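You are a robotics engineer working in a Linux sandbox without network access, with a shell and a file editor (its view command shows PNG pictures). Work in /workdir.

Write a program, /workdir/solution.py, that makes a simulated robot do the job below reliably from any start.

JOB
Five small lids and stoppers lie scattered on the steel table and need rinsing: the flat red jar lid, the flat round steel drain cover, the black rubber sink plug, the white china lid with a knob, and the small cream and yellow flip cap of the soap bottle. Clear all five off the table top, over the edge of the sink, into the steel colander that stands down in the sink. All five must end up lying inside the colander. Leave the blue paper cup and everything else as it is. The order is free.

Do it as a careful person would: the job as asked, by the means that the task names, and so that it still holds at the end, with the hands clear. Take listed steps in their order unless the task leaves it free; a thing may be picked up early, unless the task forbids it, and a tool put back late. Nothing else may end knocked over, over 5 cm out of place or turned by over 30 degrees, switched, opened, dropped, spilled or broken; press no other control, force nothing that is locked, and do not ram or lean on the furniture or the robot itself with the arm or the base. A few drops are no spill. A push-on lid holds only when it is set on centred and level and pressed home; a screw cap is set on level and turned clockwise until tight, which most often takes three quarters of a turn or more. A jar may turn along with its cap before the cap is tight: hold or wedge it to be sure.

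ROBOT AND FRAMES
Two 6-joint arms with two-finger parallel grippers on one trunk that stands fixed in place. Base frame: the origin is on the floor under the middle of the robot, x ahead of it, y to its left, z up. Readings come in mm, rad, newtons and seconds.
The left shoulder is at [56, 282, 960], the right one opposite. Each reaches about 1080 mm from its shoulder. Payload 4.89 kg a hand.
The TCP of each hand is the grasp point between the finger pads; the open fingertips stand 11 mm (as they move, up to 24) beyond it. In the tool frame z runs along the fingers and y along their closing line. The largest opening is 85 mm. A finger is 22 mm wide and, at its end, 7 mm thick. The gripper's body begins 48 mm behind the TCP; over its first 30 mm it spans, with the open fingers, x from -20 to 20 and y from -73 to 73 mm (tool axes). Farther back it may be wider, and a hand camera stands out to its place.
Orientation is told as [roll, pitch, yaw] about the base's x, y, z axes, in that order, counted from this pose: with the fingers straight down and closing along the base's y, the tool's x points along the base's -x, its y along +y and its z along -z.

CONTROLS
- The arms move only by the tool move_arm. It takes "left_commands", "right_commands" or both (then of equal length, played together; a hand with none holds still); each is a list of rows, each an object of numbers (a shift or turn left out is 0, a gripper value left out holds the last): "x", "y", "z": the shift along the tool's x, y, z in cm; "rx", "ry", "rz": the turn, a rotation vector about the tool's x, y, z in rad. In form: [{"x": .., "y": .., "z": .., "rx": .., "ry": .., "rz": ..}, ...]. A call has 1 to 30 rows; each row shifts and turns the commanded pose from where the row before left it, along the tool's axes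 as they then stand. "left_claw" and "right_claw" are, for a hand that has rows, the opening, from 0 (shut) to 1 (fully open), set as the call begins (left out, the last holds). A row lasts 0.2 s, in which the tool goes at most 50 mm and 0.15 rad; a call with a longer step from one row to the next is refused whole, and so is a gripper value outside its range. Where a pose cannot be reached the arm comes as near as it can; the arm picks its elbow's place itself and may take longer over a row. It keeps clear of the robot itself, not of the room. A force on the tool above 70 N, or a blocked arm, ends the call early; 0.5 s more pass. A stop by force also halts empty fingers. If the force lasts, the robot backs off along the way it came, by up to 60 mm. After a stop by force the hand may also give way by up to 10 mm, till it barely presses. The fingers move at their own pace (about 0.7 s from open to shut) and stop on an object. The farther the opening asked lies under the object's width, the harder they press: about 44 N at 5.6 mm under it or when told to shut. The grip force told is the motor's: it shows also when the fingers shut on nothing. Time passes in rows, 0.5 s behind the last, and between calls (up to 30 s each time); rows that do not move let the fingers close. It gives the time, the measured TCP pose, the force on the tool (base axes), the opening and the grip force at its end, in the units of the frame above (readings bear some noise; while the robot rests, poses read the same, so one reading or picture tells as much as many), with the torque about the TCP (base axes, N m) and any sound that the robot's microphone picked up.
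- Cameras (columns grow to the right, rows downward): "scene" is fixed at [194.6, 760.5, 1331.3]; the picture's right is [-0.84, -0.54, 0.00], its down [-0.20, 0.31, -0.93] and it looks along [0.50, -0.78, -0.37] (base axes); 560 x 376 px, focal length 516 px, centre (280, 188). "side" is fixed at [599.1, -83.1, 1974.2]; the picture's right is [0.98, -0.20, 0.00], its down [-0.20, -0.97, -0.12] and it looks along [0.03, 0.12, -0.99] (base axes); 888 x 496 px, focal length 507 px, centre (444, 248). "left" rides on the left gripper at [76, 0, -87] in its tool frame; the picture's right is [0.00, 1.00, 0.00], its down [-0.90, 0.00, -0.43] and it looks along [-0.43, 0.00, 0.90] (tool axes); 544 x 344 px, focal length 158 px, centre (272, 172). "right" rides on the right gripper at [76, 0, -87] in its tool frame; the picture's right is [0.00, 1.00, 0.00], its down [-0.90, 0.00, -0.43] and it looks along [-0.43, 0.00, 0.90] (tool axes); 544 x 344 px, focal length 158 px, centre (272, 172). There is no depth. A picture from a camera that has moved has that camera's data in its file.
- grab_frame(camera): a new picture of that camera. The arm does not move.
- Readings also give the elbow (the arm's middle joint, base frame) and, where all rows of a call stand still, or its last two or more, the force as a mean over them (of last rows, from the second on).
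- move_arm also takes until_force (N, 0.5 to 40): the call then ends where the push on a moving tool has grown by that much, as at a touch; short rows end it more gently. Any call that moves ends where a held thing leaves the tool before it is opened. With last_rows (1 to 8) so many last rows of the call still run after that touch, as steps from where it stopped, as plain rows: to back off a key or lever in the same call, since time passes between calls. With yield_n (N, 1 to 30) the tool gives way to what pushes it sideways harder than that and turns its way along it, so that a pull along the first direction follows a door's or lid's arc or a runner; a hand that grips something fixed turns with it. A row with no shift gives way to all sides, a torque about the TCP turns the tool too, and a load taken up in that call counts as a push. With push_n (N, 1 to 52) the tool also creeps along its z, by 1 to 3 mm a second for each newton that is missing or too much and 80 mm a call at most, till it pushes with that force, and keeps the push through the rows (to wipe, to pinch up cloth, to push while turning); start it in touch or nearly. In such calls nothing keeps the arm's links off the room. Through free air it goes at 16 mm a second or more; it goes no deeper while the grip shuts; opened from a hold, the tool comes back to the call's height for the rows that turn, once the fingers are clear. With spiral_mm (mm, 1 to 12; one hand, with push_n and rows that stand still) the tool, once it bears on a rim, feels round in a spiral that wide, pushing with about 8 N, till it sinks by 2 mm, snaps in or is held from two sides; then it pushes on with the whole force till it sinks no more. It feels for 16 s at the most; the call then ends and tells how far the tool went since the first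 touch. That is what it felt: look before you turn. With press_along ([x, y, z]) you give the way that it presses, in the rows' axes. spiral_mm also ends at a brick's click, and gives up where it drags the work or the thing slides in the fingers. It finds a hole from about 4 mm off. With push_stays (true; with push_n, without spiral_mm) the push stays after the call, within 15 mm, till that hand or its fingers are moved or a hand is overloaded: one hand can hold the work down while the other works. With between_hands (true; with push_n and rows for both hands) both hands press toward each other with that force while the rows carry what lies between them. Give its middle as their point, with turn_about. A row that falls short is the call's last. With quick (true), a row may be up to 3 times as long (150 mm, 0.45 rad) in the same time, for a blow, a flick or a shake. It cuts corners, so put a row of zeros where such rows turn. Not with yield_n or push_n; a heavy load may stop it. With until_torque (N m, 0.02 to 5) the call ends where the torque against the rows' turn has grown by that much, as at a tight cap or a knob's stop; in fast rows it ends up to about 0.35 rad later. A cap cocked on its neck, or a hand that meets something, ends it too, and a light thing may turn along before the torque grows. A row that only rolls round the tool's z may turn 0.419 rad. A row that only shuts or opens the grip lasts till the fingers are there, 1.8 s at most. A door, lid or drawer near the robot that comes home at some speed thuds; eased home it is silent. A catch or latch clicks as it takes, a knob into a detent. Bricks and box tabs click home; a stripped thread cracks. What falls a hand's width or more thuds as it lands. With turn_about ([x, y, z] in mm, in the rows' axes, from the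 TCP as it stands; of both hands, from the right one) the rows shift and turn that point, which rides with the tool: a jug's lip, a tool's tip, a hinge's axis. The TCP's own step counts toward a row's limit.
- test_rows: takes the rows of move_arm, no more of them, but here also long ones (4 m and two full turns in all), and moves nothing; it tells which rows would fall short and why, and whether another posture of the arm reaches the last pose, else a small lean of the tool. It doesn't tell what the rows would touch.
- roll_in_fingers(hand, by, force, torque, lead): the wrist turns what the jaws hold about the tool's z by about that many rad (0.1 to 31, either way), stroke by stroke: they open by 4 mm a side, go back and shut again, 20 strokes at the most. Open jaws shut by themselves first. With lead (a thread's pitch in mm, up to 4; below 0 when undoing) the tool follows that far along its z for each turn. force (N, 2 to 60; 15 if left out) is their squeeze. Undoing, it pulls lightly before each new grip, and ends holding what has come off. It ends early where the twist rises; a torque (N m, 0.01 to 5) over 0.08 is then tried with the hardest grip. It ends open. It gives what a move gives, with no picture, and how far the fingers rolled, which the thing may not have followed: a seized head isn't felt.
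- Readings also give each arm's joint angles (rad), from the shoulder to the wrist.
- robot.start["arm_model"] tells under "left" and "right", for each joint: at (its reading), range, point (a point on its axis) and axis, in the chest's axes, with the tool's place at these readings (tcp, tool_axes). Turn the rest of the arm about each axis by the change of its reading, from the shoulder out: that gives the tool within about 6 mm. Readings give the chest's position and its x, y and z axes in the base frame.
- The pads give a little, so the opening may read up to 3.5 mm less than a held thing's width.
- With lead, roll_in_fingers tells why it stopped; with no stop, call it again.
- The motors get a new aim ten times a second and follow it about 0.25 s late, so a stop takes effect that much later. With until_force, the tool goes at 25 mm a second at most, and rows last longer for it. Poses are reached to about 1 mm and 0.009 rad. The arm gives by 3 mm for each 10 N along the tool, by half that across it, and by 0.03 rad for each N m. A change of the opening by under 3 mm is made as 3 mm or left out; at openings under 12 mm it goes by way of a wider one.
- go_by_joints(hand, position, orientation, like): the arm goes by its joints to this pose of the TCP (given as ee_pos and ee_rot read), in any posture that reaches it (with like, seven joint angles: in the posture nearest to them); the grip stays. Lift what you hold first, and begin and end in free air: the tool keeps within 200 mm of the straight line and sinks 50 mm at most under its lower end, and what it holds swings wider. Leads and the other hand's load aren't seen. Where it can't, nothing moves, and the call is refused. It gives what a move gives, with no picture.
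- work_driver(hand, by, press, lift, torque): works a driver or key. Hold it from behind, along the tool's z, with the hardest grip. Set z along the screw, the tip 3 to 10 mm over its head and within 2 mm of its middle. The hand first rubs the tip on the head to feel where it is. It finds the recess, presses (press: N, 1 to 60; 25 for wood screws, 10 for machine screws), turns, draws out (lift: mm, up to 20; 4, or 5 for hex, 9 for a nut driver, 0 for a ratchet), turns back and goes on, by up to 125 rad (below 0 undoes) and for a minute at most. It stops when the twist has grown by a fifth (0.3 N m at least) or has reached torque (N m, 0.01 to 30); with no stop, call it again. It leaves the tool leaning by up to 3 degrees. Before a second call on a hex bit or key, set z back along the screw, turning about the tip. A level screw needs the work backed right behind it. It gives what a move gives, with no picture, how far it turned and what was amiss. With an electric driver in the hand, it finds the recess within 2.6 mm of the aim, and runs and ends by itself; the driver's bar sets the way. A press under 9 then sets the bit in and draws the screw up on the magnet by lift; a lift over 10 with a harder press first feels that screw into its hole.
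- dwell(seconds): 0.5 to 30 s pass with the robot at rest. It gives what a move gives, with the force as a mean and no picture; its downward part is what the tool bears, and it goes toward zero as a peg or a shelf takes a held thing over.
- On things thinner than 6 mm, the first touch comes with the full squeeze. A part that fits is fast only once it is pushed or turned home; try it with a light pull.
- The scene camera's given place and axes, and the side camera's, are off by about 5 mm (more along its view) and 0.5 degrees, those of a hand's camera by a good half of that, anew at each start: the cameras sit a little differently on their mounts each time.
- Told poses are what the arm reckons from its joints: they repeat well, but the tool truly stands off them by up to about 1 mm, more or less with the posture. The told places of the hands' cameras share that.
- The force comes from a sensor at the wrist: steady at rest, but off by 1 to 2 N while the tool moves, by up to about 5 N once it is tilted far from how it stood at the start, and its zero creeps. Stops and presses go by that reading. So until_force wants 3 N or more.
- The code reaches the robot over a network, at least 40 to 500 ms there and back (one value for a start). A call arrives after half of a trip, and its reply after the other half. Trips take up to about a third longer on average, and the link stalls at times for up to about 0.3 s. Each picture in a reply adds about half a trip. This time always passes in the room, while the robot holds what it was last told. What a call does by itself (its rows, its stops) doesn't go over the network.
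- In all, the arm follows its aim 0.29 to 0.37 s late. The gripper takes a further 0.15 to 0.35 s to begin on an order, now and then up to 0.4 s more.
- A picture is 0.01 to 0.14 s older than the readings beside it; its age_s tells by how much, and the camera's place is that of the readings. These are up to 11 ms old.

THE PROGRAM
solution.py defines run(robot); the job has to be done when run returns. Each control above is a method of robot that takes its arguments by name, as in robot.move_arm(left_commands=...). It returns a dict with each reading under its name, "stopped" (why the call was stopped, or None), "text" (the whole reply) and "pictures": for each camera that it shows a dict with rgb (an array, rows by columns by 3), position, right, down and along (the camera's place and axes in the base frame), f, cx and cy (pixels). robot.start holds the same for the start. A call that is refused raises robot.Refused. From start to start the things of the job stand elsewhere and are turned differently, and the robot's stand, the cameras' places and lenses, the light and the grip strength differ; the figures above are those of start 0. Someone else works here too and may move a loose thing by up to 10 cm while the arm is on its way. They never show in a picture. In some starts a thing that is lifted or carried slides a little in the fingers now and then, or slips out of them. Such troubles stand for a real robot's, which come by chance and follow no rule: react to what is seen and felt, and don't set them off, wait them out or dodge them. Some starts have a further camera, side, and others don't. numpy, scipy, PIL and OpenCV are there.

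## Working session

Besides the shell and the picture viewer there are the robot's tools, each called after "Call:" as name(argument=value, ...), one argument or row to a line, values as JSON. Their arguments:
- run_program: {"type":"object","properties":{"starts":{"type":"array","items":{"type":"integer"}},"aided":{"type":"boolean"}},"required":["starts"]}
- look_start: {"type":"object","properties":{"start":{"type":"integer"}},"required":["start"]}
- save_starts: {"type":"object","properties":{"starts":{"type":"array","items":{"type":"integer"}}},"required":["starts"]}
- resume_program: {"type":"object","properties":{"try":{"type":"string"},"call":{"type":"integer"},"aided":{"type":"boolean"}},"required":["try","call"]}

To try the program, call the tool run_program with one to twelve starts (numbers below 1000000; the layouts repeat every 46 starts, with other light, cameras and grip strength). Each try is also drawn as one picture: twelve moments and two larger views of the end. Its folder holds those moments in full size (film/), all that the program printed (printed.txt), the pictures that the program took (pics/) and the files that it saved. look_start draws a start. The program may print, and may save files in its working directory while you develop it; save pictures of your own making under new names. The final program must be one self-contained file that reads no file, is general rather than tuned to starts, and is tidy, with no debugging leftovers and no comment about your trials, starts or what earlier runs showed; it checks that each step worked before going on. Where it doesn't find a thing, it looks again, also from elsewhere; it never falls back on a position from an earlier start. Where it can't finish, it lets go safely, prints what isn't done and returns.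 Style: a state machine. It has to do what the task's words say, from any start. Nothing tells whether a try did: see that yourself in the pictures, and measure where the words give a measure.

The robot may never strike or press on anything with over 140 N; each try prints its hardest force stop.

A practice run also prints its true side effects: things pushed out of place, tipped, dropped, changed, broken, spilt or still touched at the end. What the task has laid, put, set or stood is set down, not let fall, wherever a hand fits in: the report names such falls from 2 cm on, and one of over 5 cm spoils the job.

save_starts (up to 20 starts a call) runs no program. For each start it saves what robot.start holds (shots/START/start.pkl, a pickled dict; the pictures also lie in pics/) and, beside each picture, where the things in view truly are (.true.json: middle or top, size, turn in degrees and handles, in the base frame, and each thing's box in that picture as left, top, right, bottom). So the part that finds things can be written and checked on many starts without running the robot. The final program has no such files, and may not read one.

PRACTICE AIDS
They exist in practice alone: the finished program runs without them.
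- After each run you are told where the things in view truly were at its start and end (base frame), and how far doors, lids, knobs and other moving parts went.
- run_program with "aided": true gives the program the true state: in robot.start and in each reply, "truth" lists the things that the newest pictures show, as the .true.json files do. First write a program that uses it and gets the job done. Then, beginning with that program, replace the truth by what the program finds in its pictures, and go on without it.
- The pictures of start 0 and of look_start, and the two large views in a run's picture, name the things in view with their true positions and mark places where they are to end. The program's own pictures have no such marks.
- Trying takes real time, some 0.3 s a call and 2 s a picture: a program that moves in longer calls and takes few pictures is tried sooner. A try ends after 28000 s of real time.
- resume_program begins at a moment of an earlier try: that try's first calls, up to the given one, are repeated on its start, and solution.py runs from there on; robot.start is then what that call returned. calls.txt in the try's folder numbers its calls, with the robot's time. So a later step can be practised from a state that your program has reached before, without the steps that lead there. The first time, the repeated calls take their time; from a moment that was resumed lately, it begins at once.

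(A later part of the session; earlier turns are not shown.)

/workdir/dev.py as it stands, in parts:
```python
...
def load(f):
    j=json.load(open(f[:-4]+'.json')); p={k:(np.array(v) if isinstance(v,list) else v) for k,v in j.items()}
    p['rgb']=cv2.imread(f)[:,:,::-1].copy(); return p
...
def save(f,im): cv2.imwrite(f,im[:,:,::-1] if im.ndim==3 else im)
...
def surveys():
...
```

View /workdir/tmp/a.png

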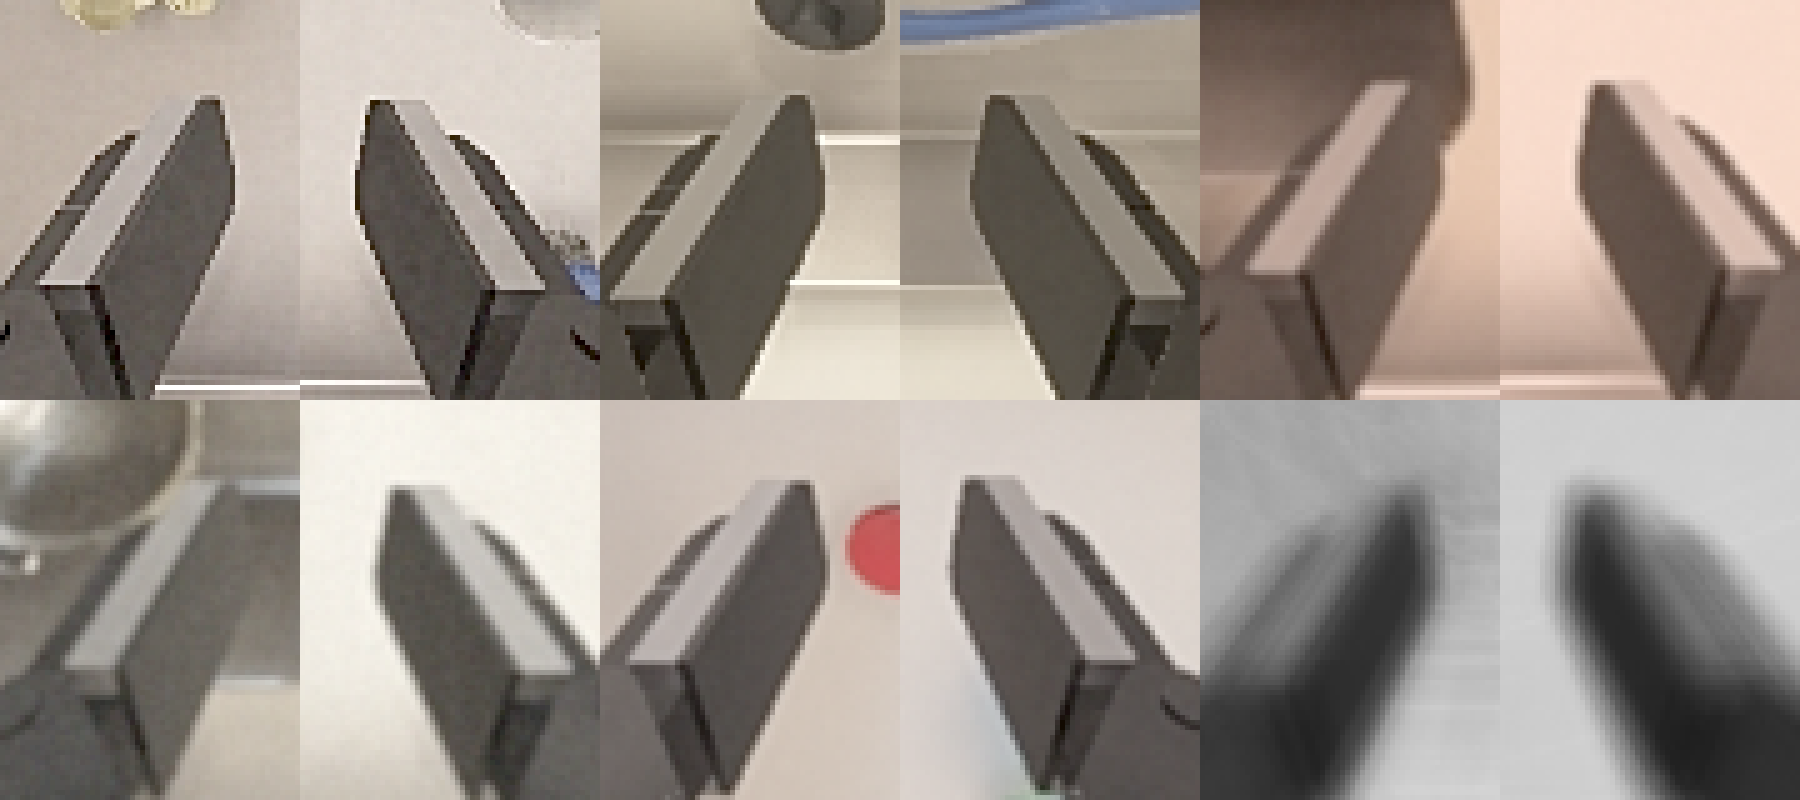

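```bash
cd /workdir && ls && cat dev.py && cat per.py && cat exp_base.py
```

```text
dev.py
exp_base.py
grid.py
mont.py
per.py
pics
runs
shots
solution.py
start0
summ.py
tmp
import json,pickle,glob,numpy as np,cv2
def load(f):
    j=json.load(open(f[:-4]+'.json')); p={k:(np.array(v) if isinstance(v,list) else v) for k,v in j.items()}
    p['rgb']=cv2.imread(f)[:,:,::-1].copy(); return p
def proj(p,X):
    d=np.asarray(X,float)-p['position']; z=d@p['along']
    return np.stack([p['cx']+p['f']*(d@p['right'])/z,p['cy']+p['f']*(d@p['down'])/z],-1)
def ray(p,u,v): return p['along']+(u-p['cx'])/p['f']*p['right']+(v-p['cy'])/p['f']*p['down']
def rect(p,x0,x1,y0,y1,z,s=1.):
    X,Y=np.meshgrid(np.arange(x0,x1,s),np.arange(y0,y1,s),indexing='ij')
    uv=proj(p,np.stack([X,Y,X*0+z],-1)).astype('f4')-0.5
    return cv2.remap(p['rgb'],uv[...,0],uv[...,1],cv2.INTER_CUBIC)
def vplane(p,o,d,a0,a1,z0,z1,s=1.):
    Z,A=np.meshgrid(np.arange(z1,z0,-s),np.arange(a0,a1,s),indexing='ij')
    uv=proj(p,np.stack([o[0]+A*d[0],o[1]+A*d[1],Z],-1)).astype('f4')-0.5
    im=cv2.remap(p['rgb'],uv[...,0],uv[...,1],cv2.INTER_CUBIC)
    return im
def gridl(im,a0,b0,s,step,sb=1):
    im=im.copy()
    for c in range(im.shape[1]):
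        a=a0+c*s
        if abs(a/step-round(a/step))*step<s/2: im[:,c]=im[:,c]*0.6+np.array([0,100,0]); cv2.putText(im,str(int(round(a))),(c,10),0,0.35,(255,0,0))
    for r in range(im.shape[0]):
        b=b0+sb*r*s
        if abs(b/step-round(b/step))*step<s/2: im[r]=im[r]*0.6+np.array([0,100,0]); cv2.putText(im,str(int(round(b))),(0,r),0,0.35,(255,0,0))
    return im
def save(f,im): cv2.imwrite(f,im[:,:,::-1] if im.ndim==3 else im)
def shot(i): return pickle.load(open(f'shots/{i}/start.pkl','rb'))
def truth(i):
    th={}
    for f in glob.glob(f'shots/{i}/pics/*.true.json'):
        for t in json.load(open(f))['things']: th[t['name']]=t
    return th
def surveys():
    out={}
    for d in sorted(glob.glob('runs/00[456]_start*')):
        i=int(d.split('start')[1]); log=pickle.load(open(d+'/log.pkl','rb')); th={}; pics={}
        for tag,r in log:
            for t in r.get('truth',[]): th[t['name']]=t
            if tag=='start':
                for c,p in r['pictures'].items(): pics['0'+c]=p
            elif tag!='move': pics[tag]=list(r['pictures'].values())[0]
        sx=th['dish brush']['centre'][0]-250 if 'dish brush' in th else th['tap spout']['pivot'][0]-274
        out[i]=dict(truth=th,pics=pics,sink=np.array([sx,th['red jar lid']['centre'][1]-368]),start=log[0][1],moves=[r for t,r in log if t=='move'])
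    return dict(sorted(out.items()))
import numpy as np, cv2
TABLE_Z=904.
class Grid:
    def __init__(self, low, high, cell):
        self.low, self.cell = np.array(low, float), cell
        self.x, self.y = np.meshgrid(np.arange(low[0], high[0], cell), np.arange(low[1], high[1], cell), indexing="ij")
    def peak(self, score):
        i, j = np.unravel_index(np.argmax(score), score.shape)
        near = np.s_[max(i - 2, 0):i + 3, max(j - 2, 0):j + 3]
        weight = np.maximum(score[near] - score[i, j] + 0.06, 0)
        return np.array([np.average(self.x[near], weights=weight), np.average(self.y[near], weights=weight)]), float(score[i, j])
OPEN_HAND=[(208,189),(221,189),(221,214),(203,259),(211,289),(228,272),(316,272),(333,289),(341,259),(323,214),(323,189),(336,189),(378,230),(400,238),(432,240),(544,332),(544,344),(0,344),(0,332),(112,240),(144,238),(166,230)]
class View:
    def __init__(self, pic):
        self.pic=pic; self.position=np.array(pic['position'],float)
        self.axes=np.array([pic['right'],pic['down'],pic['along']],float)
        rgb=cv2.GaussianBlur(pic['rgb'].astype('f4'),(0,0),0.7)
        self.rgb=rgb
        self.log=np.log(rgb+20)
        hand=np.zeros(rgb.shape[:2],'u1'); cv2.fillPoly(hand,[np.int32(OPEN_HAND)],1)
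        self.free=(cv2.dilate(hand,np.ones((13,13),'u1'))==0).astype('f4')
        self.free[[0,1,-2,-1]]=0; self.free[:,[0,1,-2,-1]]=0
        self.grey=self.log.mean(2)
        self.level=np.dstack([self.grey,0.5*(self.log[...,0]-self.log[...,1])])
        g2=(cv2.Sobel(self.level,-1,1,0,scale=1/8)**2+cv2.Sobel(self.level,-1,0,1,scale=1/8)**2).sum(2)
        floor=max(3*np.sqrt(np.percentile(g2[self.free>0],35)),0.01); self.floor=floor
        self.edge=(g2/(g2+floor**2)).astype('f4')
    def project(self,pts):
        c=(pts-self.position)@self.axes.T; d=np.maximum(c[...,2],1e-3)
        return self.pic['cx']-.5+self.pic['f']*c[...,0]/d, self.pic['cy']-.5+self.pic['f']*c[...,1]/d
    def flat(self,grid,z):
        u,v=self.project(np.dstack([grid.x,grid.y,np.full_like(grid.x,z)]))
        u,v=np.clip(u,-9,9999).astype('f4'),np.clip(v,-9,9999).astype('f4')
        return lambda im: cv2.remap(im,u,v,cv2.INTER_LINEAR)
    def sharpness(self,grid,z):
        d=np.dstack([grid.x,grid.y,np.full_like(grid.x,z)])-self.position
        depth=np.maximum(d@self.axes[2],1)
        return np.minimum(self.pic['f']**2*(self.position[2]-z)/depth**3,1)*(self.position[2]-z)/np.linalg.norm(d,axis=2)
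def rounded(x,y,half,r):
    a,b=np.abs(x)-half+r,np.abs(y)-half+r
    return np.hypot(np.maximum(a,0),np.maximum(b,0))+np.minimum(np.maximum(a,b),0)-r
def outline(view,grid,z,half,r,mask=None):
    flat=view.flat(grid,z); free=flat(view.free)
    if mask is not None: free=free*mask
    lv=flat(view.level); gx,gy=cv2.Sobel(lv,-1,0,1),cv2.Sobel(lv,-1,1,0)
    a,b=(gx*gx-gy*gy).sum(2),(2*gx*gy).sum(2); w=flat(view.edge)*free/(np.hypot(a,b)+1e-9)
    n=int(half/grid.cell)+4; x,y=np.mgrid[-n:n+1,-n:n+1]*float(grid.cell)
    d=rounded(x,y,half,r); nx,ny=np.gradient(d); ang=2*np.arctan2(ny,nx)
    k=np.exp(-.5*(d/(0.8*grid.cell))**2); k/=k.sum()
    f=lambda im,k: cv2.filter2D(im.astype('f4'),-1,k.astype('f4'),borderType=cv2.BORDER_CONSTANT)
    seen=f(free,k)
    return (f(a*w,k*np.cos(ang))+f(b*w,k*np.sin(ang)))/np.maximum(seen,0.6),seen
def fuse(views,grid,z,half,r,mask=None,slack=0):
    tot=wt=0
    for v in views:
        s,seen=outline(v,grid,z,half,r,mask)
        if slack: s=cv2.GaussianBlur(cv2.dilate(s,np.ones((slack,slack),'u1')),(0,0),1)
        w=np.clip((seen-.4)/.5,0,1)*v.sharpness(grid,z)
        tot=tot+w*s; wt=wt+w
    return tot/(wt+0.01)
import time, pickle
import numpy as np
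from scipy.spatial.transform import Rotation as Rot
R0=np.diag([-1.,1,-1])
def pose(r,h): return np.array(r[h+'_ee_pos'],float), Rot.from_euler('xyz',r[h+'_ee_rot']).as_matrix()@R0
def ori(yaw=0,lx=0,ly=0): return (Rot.from_rotvec([ly,-lx,0])*Rot.from_rotvec([0,0,yaw])).as_matrix()@R0
class B:
    def __init__(s,robot): s.robot=robot; s.r=robot.start; s.log=[('start',robot.start)]; s.cmd={h:pose(s.r,h) for h in ('left','right')}
    def go(s,h,p=None,R=None,w=None,step=45,say=None,**kw):
        p0,Ra=s.cmd[h]; R=Ra if R is None else R; p=p0 if p is None else np.array(p,float)
        rv=Rot.from_matrix(Ra.T@R).as_rotvec()
        n=int(max(1,np.ceil(np.linalg.norm(p-p0)/step),np.ceil(np.linalg.norm(rv)/0.14)))
        rows=[]
        for i in range(n):
            Ri=Ra@Rot.from_rotvec(rv*i/n).as_matrix(); d=Ri.T@(p-p0)/n/10
            rows.append(dict(zip(['x','y','z','rx','ry','rz'],map(float,[*d,*(rv/n)]))))
        a={h+'_commands':rows}
        if w is not None: a[h+'_claw']=w/85
        s.r=r=s.robot.move_arm(**a,**kw); s.cmd[h]=(p,R)
        if s.r['stopped']: s.cmd[h]=(pose(s.r,h)[0],R)
        if say is not None or (r['stopped'] and 'as much as' not in r['stopped']): print(say,r[h+'_ee_pos'],'F',r[h+'_ft_force'],'w',r[h+'_width'],r[h+'_gripper_force'],(r['stopped'] or '')[:150 if 'as much as' not in (r['stopped'] or '') else 7],r['clock'])
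        s.log.append(('move',s.r))
    def up(s,h,d,**kw): s.go(h,s.cmd[h][0]+[0,0,d],**kw)
    def pic(s,c,tag):
        r=s.robot.grab_frame(camera=c); s.log.append((tag,r)); return r
    def save(s): pickle.dump(s.log,open('log.pkl','wb'))
    def where(s,n):
        for t in s.r['truth']:
            if t['name']==n: return t['centre'],t.get('tilt')
```

```bash
cd /workdir && ls runs runs/* | head -100; cat solution.py
```

```text
runs:
003_start0
004_start1
004_start2
004_start3
004_start4
004_start5
004_start6
005_start10
005_start11
005_start12
005_start13
005_start14
005_start15
005_start16
005_start17
005_start18
005_start7
005_start8
005_start9
006_start19
006_start20
006_start21
006_start22
006_start23
006_start24
006_start25
006_start26
006_start27
006_start28
006_start29
006_start46
007_start1

runs/003_start0:
calls.txt
film
film.png
log.pkl
pics
printed.txt
solution.py

runs/004_start1:
calls.txt
film
film.png
log.pkl
pics
printed.txt
solution.py

runs/004_start2:
calls.txt
film
film.png
log.pkl
pics
printed.txt
solution.py

runs/004_start3:
calls.txt
film
film.png
log.pkl
pics
printed.txt
solution.py

runs/004_start4:
calls.txt
film
film.png
log.pkl
pics
printed.txt
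solution.py

runs/004_start5:
calls.txt
film
film.png
log.pkl
pics
printed.txt
solution.py

runs/004_start6:
calls.txt
film
film.png
log.pkl
pics
printed.txt
solution.py

runs/005_start10:
calls.txt
film
import time, pickle
import numpy as np
from scipy.spatial.transform import Rotation as Rot
R0=np.diag([-1.,1,-1])
def pose(r,h): return np.array(r[h+'_ee_pos'],float), Rot.from_euler('xyz',r[h+'_ee_rot']).as_matrix()@R0
def ori(yaw=0,lx=0,ly=0): return (Rot.from_rotvec([ly,-lx,0])*Rot.from_rotvec([0,0,yaw])).as_matrix()@R0
class B:
    def __init__(s,robot): s.robot=robot; s.r=robot.start; s.log=[('start',robot.start)]; s.cmd={h:pose(s.r,h) for h in ('left','right')}
    def go(s,h,p=None,R=None,w=None,step=45,say=None,**kw):
        p0,Ra=s.cmd[h]; R=Ra if R is None else R; p=p0 if p is None else np.array(p,float)
        rv=Rot.from_matrix(Ra.T@R).as_rotvec()
        n=int(max(1,np.ceil(np.linalg.norm(p-p0)/step),np.ceil(np.linalg.norm(rv)/0.14)))
        rows=[]
        for i in range(n):
            Ri=Ra@Rot.from_rotvec(rv*i/n).as_matrix(); d=Ri.T@(p-p0)/n/10
            rows.append(dict(zip(['x','y','z','rx','ry','rz'],map(float,[*d,*(rv/n)]))))
        a={h+'_commands':rows}
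        if w is not None: a[h+'_claw']=w/85
        s.r=r=s.robot.move_arm(**a,**kw); s.cmd[h]=(p,R)
        if s.r['stopped']: s.cmd[h]=(pose(s.r,h)[0],R)
        if say is not None or (r['stopped'] and 'as much as' not in r['stopped']): print(say,r[h+'_ee_pos'],'F',r[h+'_ft_force'],'w',r[h+'_width'],r[h+'_gripper_force'],(r['stopped'] or '')[:150 if 'as much as' not in (r['stopped'] or '') else 7],r['clock'])
        s.log.append(('move',s.r))
    def up(s,h,d,**kw): s.go(h,s.cmd[h][0]+[0,0,d],**kw)
    def pic(s,c,tag):
        r=s.robot.grab_frame(camera=c); s.log.append((tag,r)); return r
    def save(s): pickle.dump(s.log,open('log.pkl','wb'))
    def where(s,n):
        for t in s.r['truth']:
            if t['name']==n: return t['centre'],t.get('tilt')
def run(robot):
    b=B(robot); T={t['name']:np.array(t['centre']) for t in robot.start['truth']}
    b.go('right',[560,-200,1080],ori()); b.pic('scene','g0')
    b.go('right',None,ori(1.57),w=55); b.pic('scene','g1')
    b.go('right',None,ori(1.57),w=25); b.pic('scene','g2')
    b.go('right',None,ori(0),w=0)
    c=T['colander']
    b.go('right',[c[0]-20,c[1],960]); b.go('right',[c[0]-20,c[1],800]); b.go('right',[c[0],c[1],800])
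    for r in (0,30,45,55,65,75):
        b.go('right',[c[0]+r,c[1],800]); b.go('right',[c[0]+r,c[1],735],step=4,until_force=3,say=('col',r)); b.go('right',[c[0]+r,c[1],800])
    b.go('right',[c[0]-20,c[1],800]); b.go('right',[c[0]-20,c[1],980],w=85); b.pic('right','col'); b.go('right',[560,-200,1180])
    for n,w,lean in (('red jar lid',66,0),('sugar bowl lid',38,0),('sink plug',46,0),('soap bottle cap',48,0.3),('steel drain cover',62,0.4)):
        p=T[n]; R=ori(0,lean)
        if 'cap' in n: R=ori(1.57,lean)
        b.go('left',[p[0]-40*lean,p[1],1000],R,w=85); b.pic('left',n+'1')
        b.go('left',[p[0]-20*lean,p[1],965],R); b.pic('left',n+'2')
        x=p[0]-18*np.sin(lean)
        b.go('left',[x,p[1],965],R,w=w)
        b.go('left',[x,p[1],900],R,step=4,until_force=4,say=n+' touch')
        b.up('left',3)
        b.go('left',w=0,say='shut')
        b.up('left',30,step=10,say='lift'); print(b.where(n)); b.pic('left',n+'3'); b.pic('scene',n+'4')
        b.up('left',-40,step=3,until_force=4,say='set'); b.go('left',w=w,say='open'); b.up('left',70); print(b.where(n))
    b.save()
```

View /workdir/start0/pics/000_scene.png

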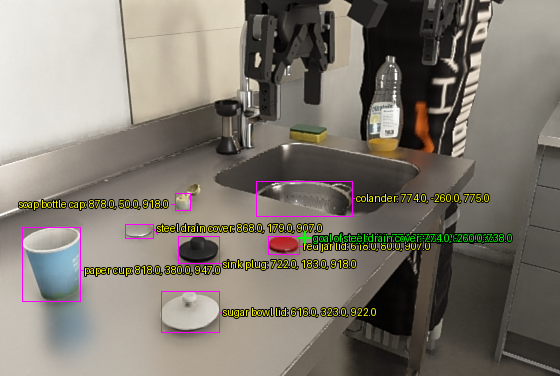

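View /workdir/start0/pics/000_side.png

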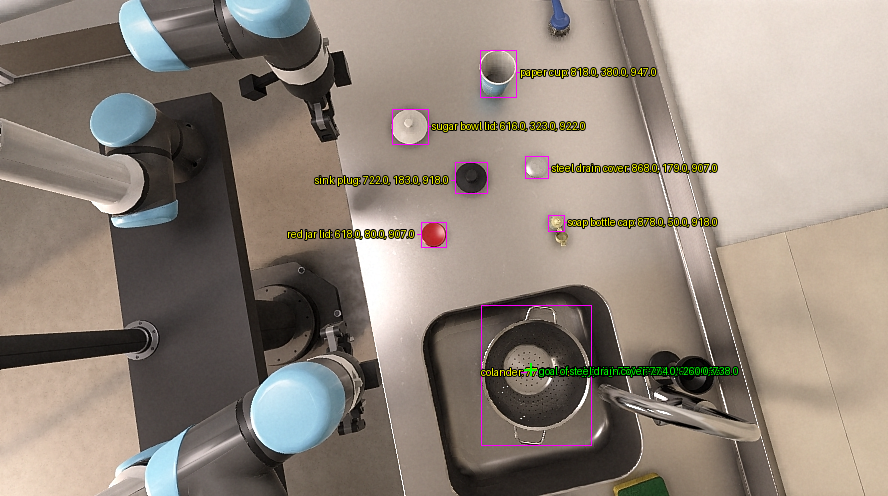

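```bash
cd /workdir && python3 -c "
from dev import *
S=surveys()
print(S[1]['start']['arm_model'])
for i,s in S.items():
    t=s['truth']; k=s['sink']
    print(i,k,' '.join('%s(%d,%d)'%(n.split()[0][:4]+n.split()[-1][:3],*(np.array(t[n]['centre'][:2])-k)) for n in t if 'centre' in t[n] and n not in ('dish brush',) and 'tap' not in n and 'sponge' not in n))
print(S[1]['truth'])
"
```

```text
{'left': {'at': [-0.00035, -0.14626, 0.0, 1.5146, 1.36851, 1.57115, -0.00052], 'range': [[-2.96706, 2.96706], [-1.65806, 1.95477], [0.0, 0.0], [0.03491, 2.86234], [-1.15192, 4.76475], [-2.96706, 2.96706], [-3.05433, 3.05433]], 'point': [[60.0, 420.0, 0.0], [60.1, 282.0, 0.0], [60.1, 282.0, 0.0], [-2.0, 413.0, 420.5], [382.0, 413.1, 499.3], [382.1, 286.1, 499.3], [482.1, 286.2, 399.4]], 'axis': [[0.0, 0.0, -1.0], [-0.0004, 1.0, 0.0], [0.0, 0.0, 0.0], [-0.0004, 1.0, 0.0], [0.0004, -1.0, 0.0], [1.0, 0.0004, 0.0002], [-0.0002, -0.0003, 1.0]], 'slides': [False, False, False, False, False, False, False], 'tcp': [482.1, 286.2, 257.3], 'tool_axes': [[-1.0, 0.0002, -0.0002], [0.0002, 1.0, 0.0003], [0.0002, 0.0003, -1.0]]}, 'right': {'at': [0.28676, 0.12217, 0.0, 1.47009, 1.59087, 1.57132, 0.28711], 'range': [[-2.96706, 2.96706], [-1.65806, 1.95477], [0.0, 0.0], [0.03491, 2.86234], [-1.15192, 4.76475], [-2.96706, 2.96706], [-3.05433, 3.05433]], 'point': [[60.0, -420.0, 0.0], [21.0, -287.6, 0.0], [21.0, -287.6, 0.0], [107.7, -398.6, 421.8], [483.6, -287.8, 413.4], [447.7, -165.9, 413.4], [543.5, -137.7, 313.3]], 'axis': [[0.0, 0.0, 1.0], [-0.2829, 0.9591, 0.0], [0.0, 0.0, 0.0], [-0.2829, 0.9591, 0.0], [0.2829, -0.9591, 0.0], [-0.9591, -0.2829, 0.0013], [-0.0011, -0.0009, -1.0]], 'slides': [False, False, False, False, False, False, False], 'tcp': [543.3, -137.9, 171.2], 'tool_axes': [[-1.0, 0.0003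, 0.0011], [0.0003, 1.0, -0.0009], [-0.0011, -0.0009, -1.0]]}}
1 [ 790. -238.] sinkplu(14,428) colacol(47,44) sugalid(-221,484) soapcap(173,338) redlid(-87,368) steecov(215,423) soaplid(173,302) papecup(113,668)
2 [ 790. -238.] sinkplu(-71,504) colacol(15,53) sugalid(-198,572) soapcap(48,338) redlid(-212,368) steecov(66,425) papecup(-12,668) soaplid(48,302) dishbot(-116,-257)
3 [ 790. -288.] sinkplu(262,534) colacol(76,22) sugalid(-219,682) soapcap(157,338) redlid(-103,368) steecov(59,535) papecup(97,668) dishbot(-18,-268) soaplid(157,302)
4 [ 790. -238.] sinkplu(-149,506) colacol(26,23) sugalid(-80,711) soapcap(166,338) redlid(-94,368) steecov(109,379) papecup(106,668) dishbot(-181,-278) soaplid(166,302)
5 [ 840. -238.] sinkplu(150,519) colacol(-8,-37) sugalid(-171,726) soapcap(25,338) redlid(-235,368) steecov(-187,287) papecup(-35,668) soaplid(25,302) dishbot(-144,-246)
6 [ 740. -338.] sinkplu(134,524) colacol(0,-40) sugalid(-129,558) soapcap(64,338) redlid(-196,368) steecov(-153,256) papecup(4,668) dishbot(-146,-254) soaplid(64,302) sinktub(287,-5)
7 [ 740. -338.] sinkplu(-114,539) colacol(41,-38) sugalid(-231,466) soapcap(35,338) redlid(-225,368) steecov(-197,252) soaplid(35,302) dishbot(-178,-239) papecup(-25,668) sinktub(287,-5)
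8 [ 740. -338.] sinkplu(17,603) colacol(18,-31) sugalid(-87,725) soapcap(167,338) redlid(-93,368) steecov(-215,305) papecup(107,668) soaplid(167,302) dishbot(-116,-265) sinktub(287,-5)
9 [ 790. -238.] sinkplu(173,530) colacol(-21,-31) sugalid(-170,464) soapcap(61,338) redlid(-199,368) steecov(-241,226) dishbot(-148,-254) soaplid(61,302) papecup(1,668) sinktub(287,-5)
10 [ 790. -288.] sinkplu(-237,618) colacol(56,40) sugalid(-14,539) soapcap(71,338) redlid(-189,368) steecov(-146,258) papecup(11,668) dishbot(-246,-250) soaplid(71,302)
11 [ 840. -338.] sinkplu(-107,409) colacol(15,36) sugalid(-134,654) soapcap(37,338) redlid(-223,368) steecov(129,302) papecup(-23,668) soaplid(37,302) dishbot(-66,-269)
12 [ 790. -288.] sinkplu(102,511) colacol(-14,-4) sugalid(-100,356) soapcap(29,338) redlid(-231,368) steecov(-84,476) papecup(-31,668) soaplid(29,302) dishbot(-151,-239)
13 [ 840. -288.] sinkplu(-68,413) colacol(40,-29) sugalid(-169,459) soapcap(19,338) redlid(-241,368) steecov(82,440) dishbot(-241,-47) papecup(-41,668) soaplid(19,302)
14 [ 790. -338.] sinkplu(1,512) colacol(-27,26) sugalid(-220,637) soapcap(34,338) redlid(-226,368) steecov(104,437) papecup(-26,668) dishbot(-208,-226) soaplid(34,302)
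15 [ 740. -288.] sinkplu(106,586) colacol(51,23) sugalid(-227,493) soapcap(43,338) redlid(-217,368) steecov(-61,383) papecup(-17,668) soaplid(43,302) dishbot(-10,-256) sinktub(287,-5)
16 [ 790. -338.] sinkplu(69,252) colacol(35,22) sugalid(-135,543) soapcap(152,338) redlid(-108,368) steecov(172,435) papecup(92,668) dishbot(-27,-260) soaplid(152,302)
17 [ 790. -288.] sinkplu(96,258) colacol(19,10) sugalid(-256,393) soapcap(148,338) redlid(-112,368) steecov(-24,269) dishbot(-104,-234) soaplid(148,302) papecup(88,668)
18 [ 740. -288.] sinkplu(-110,522) colacol(38,-27) sugalid(-221,681) soapcap(-1,338) redlid(-261,368) steecov(-263,265) papecup(-61,668) dishbot(-230,-194) soaplid(-1,302) sinktub(287,-5)
19 [ 790. -288.] sinkplu(-77,397) colacol(-22,-7) sugalid(-116,739) soapcap(65,338) redlid(-195,368) steecov(-1,265) papecup(5,668) dishbot(-144,-249) soaplid(65,302)
20 [ 840. -338.] sinkplu(137,521) colacol(15,-2) sugalid(-83,490) soapcap(170,338) redlid(-90,368) steecov(46,535) dishbot(-63,-258) soaplid(170,302) papecup(110,668)
21 [ 840. -238.] sinkplu(179,502) colacol(11,39) sugalid(-222,649) soapcap(81,338) redlid(-179,368) steecov(-60,564) dishbot(-75,-264) soaplid(81,302) papecup(21,668)
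22 [ 740. -288.] sinkplu(-107,512) colacol(15,35) sugalid(-216,667) soapcap(32,338) redlid(-228,368) steecov(41,254) papecup(-28,668) soaplid(32,302) dishbot(-26,-259) sinktub(287,-5)
23 [ 790. -338.] sinkplu(63,459) colacol(3,53) sugalid(-111,565) soapcap(7,338) redlid(-253,368) steecov(-231,301) papecup(-53,668) soaplid(7,302) dishbot(-63,-250)
24 [ 740. -288.] sinkplu(-174,266) colacol(42,-41) sugalid(-222,572) soapcap(34,338) redlid(-226,368) steecov(-10,248) papecup(-26,668) dishbot(-14,-258) soaplid(34,302) sinktub(287,-5)
25 [ 790. -288.] sinkplu(-31,500) colacol(30,22) sugalid(-181,706) soapcap(55,338) redlid(-205,368) steecov(131,378) dishbot(-242,-127) papecup(-5,668) soaplid(55,302)
26 [ 790. -238.] sinkplu(152,558) colacol(11,-42) sugalid(-122,619) soapcap(66,338) redlid(-194,368) steecov(95,261) papecup(6,668) dishbot(-106,-268) soaplid(66,302) sinktub(287,-5)
27 [ 740. -238.] sinkplu(-158,488) colacol(11,-1) sugalid(-146,684) soapcap(16,338) redlid(-244,368) steecov(101,242) papecup(-44,668) soaplid(16,302) dishbot(-52,-262) sinktub(287,-5)
28 [ 840. -288.] sinkplu(-49,548) colacol(-24,-10) sugalid(-234,680) soapcap(61,338) redlid(-199,368) steecov(-214,242) papecup(1,668) soaplid(61,302) dishbot(44,-264)
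29 [ 840. -288.] sinkplu(101,429) colacol(68,-28) sugalid(-142,700) soapcap(18,338) redlid(-242,368) steecov(-113,280) dishbot(-249,-126) papecup(-42,668) soaplid(18,302)
46 [ 740. -288.] sinkplu(-18,471) colacol(34,28) sugalid(-124,611) soapcap(138,338) redlid(-122,368) steecov(128,467) papecup(78,668) soaplid(138,302) dishbot(-50,-265) sinktub(287,-5)
{'sink plug': {'name': 'sink plug', 'centre': [804.0, 190.0, 918.0], 'size': [68.0, 68.0, 29.0], 'yaw': -105.0, 'tilt': 0, 'foot_top_z': [904.0, 933.0], 'handles': [[804.0, 190.0, 925.0]]}, 'colander': {'name': 'colander', 'centre': [837.0, -194.0, 775.0], 'size': [300.0, 236.0, 125.0], 'yaw': -27.0, 'tilt': 0, 'foot_top_z': [713.0, 838.0], 'handles': [[968.0, -260.0, 834.0], [706.0, -128.0, 834.0]]}, 'sugar bowl lid': {'name': 'sugar bowl lid', 'centre': [569.0, 246.0, 922.0], 'size': [78.0, 78.0, 36.0], 'yaw': -1.0, 'tilt': 0, 'foot_top_z': [904.0, 940.0], 'handles': [[569.0, 246.0, 936.0]]}, 'soap bottle cap': {'name': 'soap bottle cap', 'centre': [963.0, 100.0, 918.0], 'size': [30.0, 30.0, 29.0], 'yaw': -90.0, 'tilt': 0, 'foot_top_z': [904.0, 933.0]}, 'red jar lid': {'name': 'red jar lid', 'centre': [703.0, 130.0, 907.0], 'size': [53.0, 53.0, 7.0], 'yaw': -90.0, 'tilt': 0, 'foot_top_z': [904.0, 911.0]}, 'steel drain cover': {'name': 'steel drain cover', 'centre': [1005.0, 185.0, 907.0], 'size': [49.0, 49.0, 6.0], 'yaw': 81.0, 'tilt': 0, 'foot_top_z': [904.0, 910.0]}, 'tap spout': {'name': 'tap spout', 'centre': [982.0, -264.0, 1200.0], 'handles': [[882.0, -215.0, 1169.0]], 'moves': 'turns', 'axis': [0.0, 0.0, 1.0], 'pivot': [1064.0, -303.0, 904.0], 'now': 0.0, 'shut_open': [0.0, 140.0]}, 'tap lever': {'name': 'tap lever', 'centre': [997.0, -255.0, 1003.0], 'handles': [[997.0, -241.0, 1003.0]], 'moves': 'turns', 'axis':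 [0.0, 0.0, 1.0], 'pivot': [1000.0, -289.0, 1003.0], 'now': 0.0, 'shut_open': [0.0, 42.0]}, 'tap temperature knob': {'name': 'tap temperature knob', 'centre': [1008.0, -303.0, 1003.0], 'handles': [[1007.0, -303.0, 1003.0]], 'moves': 'turns', 'axis': [1.0, 0.0, 0.0], 'pivot': [1064.0, -303.0, 1003.0], 'now': -0.0, 'shut_open': [0.0, 90.0]}, 'sponge': {'name': 'sponge', 'centre': [962.0, -474.0, 920.0], 'corners': [[1010.0, -499.0, 933.0], [1003.0, -440.0, 907.0], [914.0, -449.0, 907.0], [921.0, -508.0, 907.0]], 'top_z': 936.0}, 'soap bottle flip lid': {'name': 'soap bottle flip lid', 'centre': [963.0, 64.0, 927.0], 'handles': [[963.0, 50.0, 930.0]], 'moves': 'turns', 'axis': [1.0, 0.0, 0.0], 'pivot': [963.0, 82.0, 924.0], 'now': 152.0, 'shut_open': [0.0, 165.0]}, 'paper cup': {'name': 'paper cup', 'centre': [903.0, 430.0, 947.0], 'size': [71.0, 71.0, 85.0], 'yaw': -90.0, 'tilt': 0, 'foot_top_z': [904.0, 989.0]}, 'dish brush': {'name': 'dish brush', 'centre': [1040.0, 630.0, 924.0], 'size': [250.0, 50.0, 39.0], 'yaw': -90.0, 'tilt': 0, 'foot_top_z': [904.0, 943.0], 'handles': [[1039.0, 695.0, 917.0]]}}
```

```bash
cd /workdir && python3 -c "
from dev import *
log=pickle.load(open('runs/007_start1/log.pkl','rb'))
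ims=[]
for tag,r in log:
    if tag[-1] in '123' and tag[0]!='g' and tag!='move':
        p=list(r['pictures'].values())[0]; ims.append(p['rgb'][60:320,122:422])
rows=[np.hstack(ims[i::3]) for i in range(3)]
save('tmp/a.png',np.vstack(rows))
"
```

```text
(no output)
```

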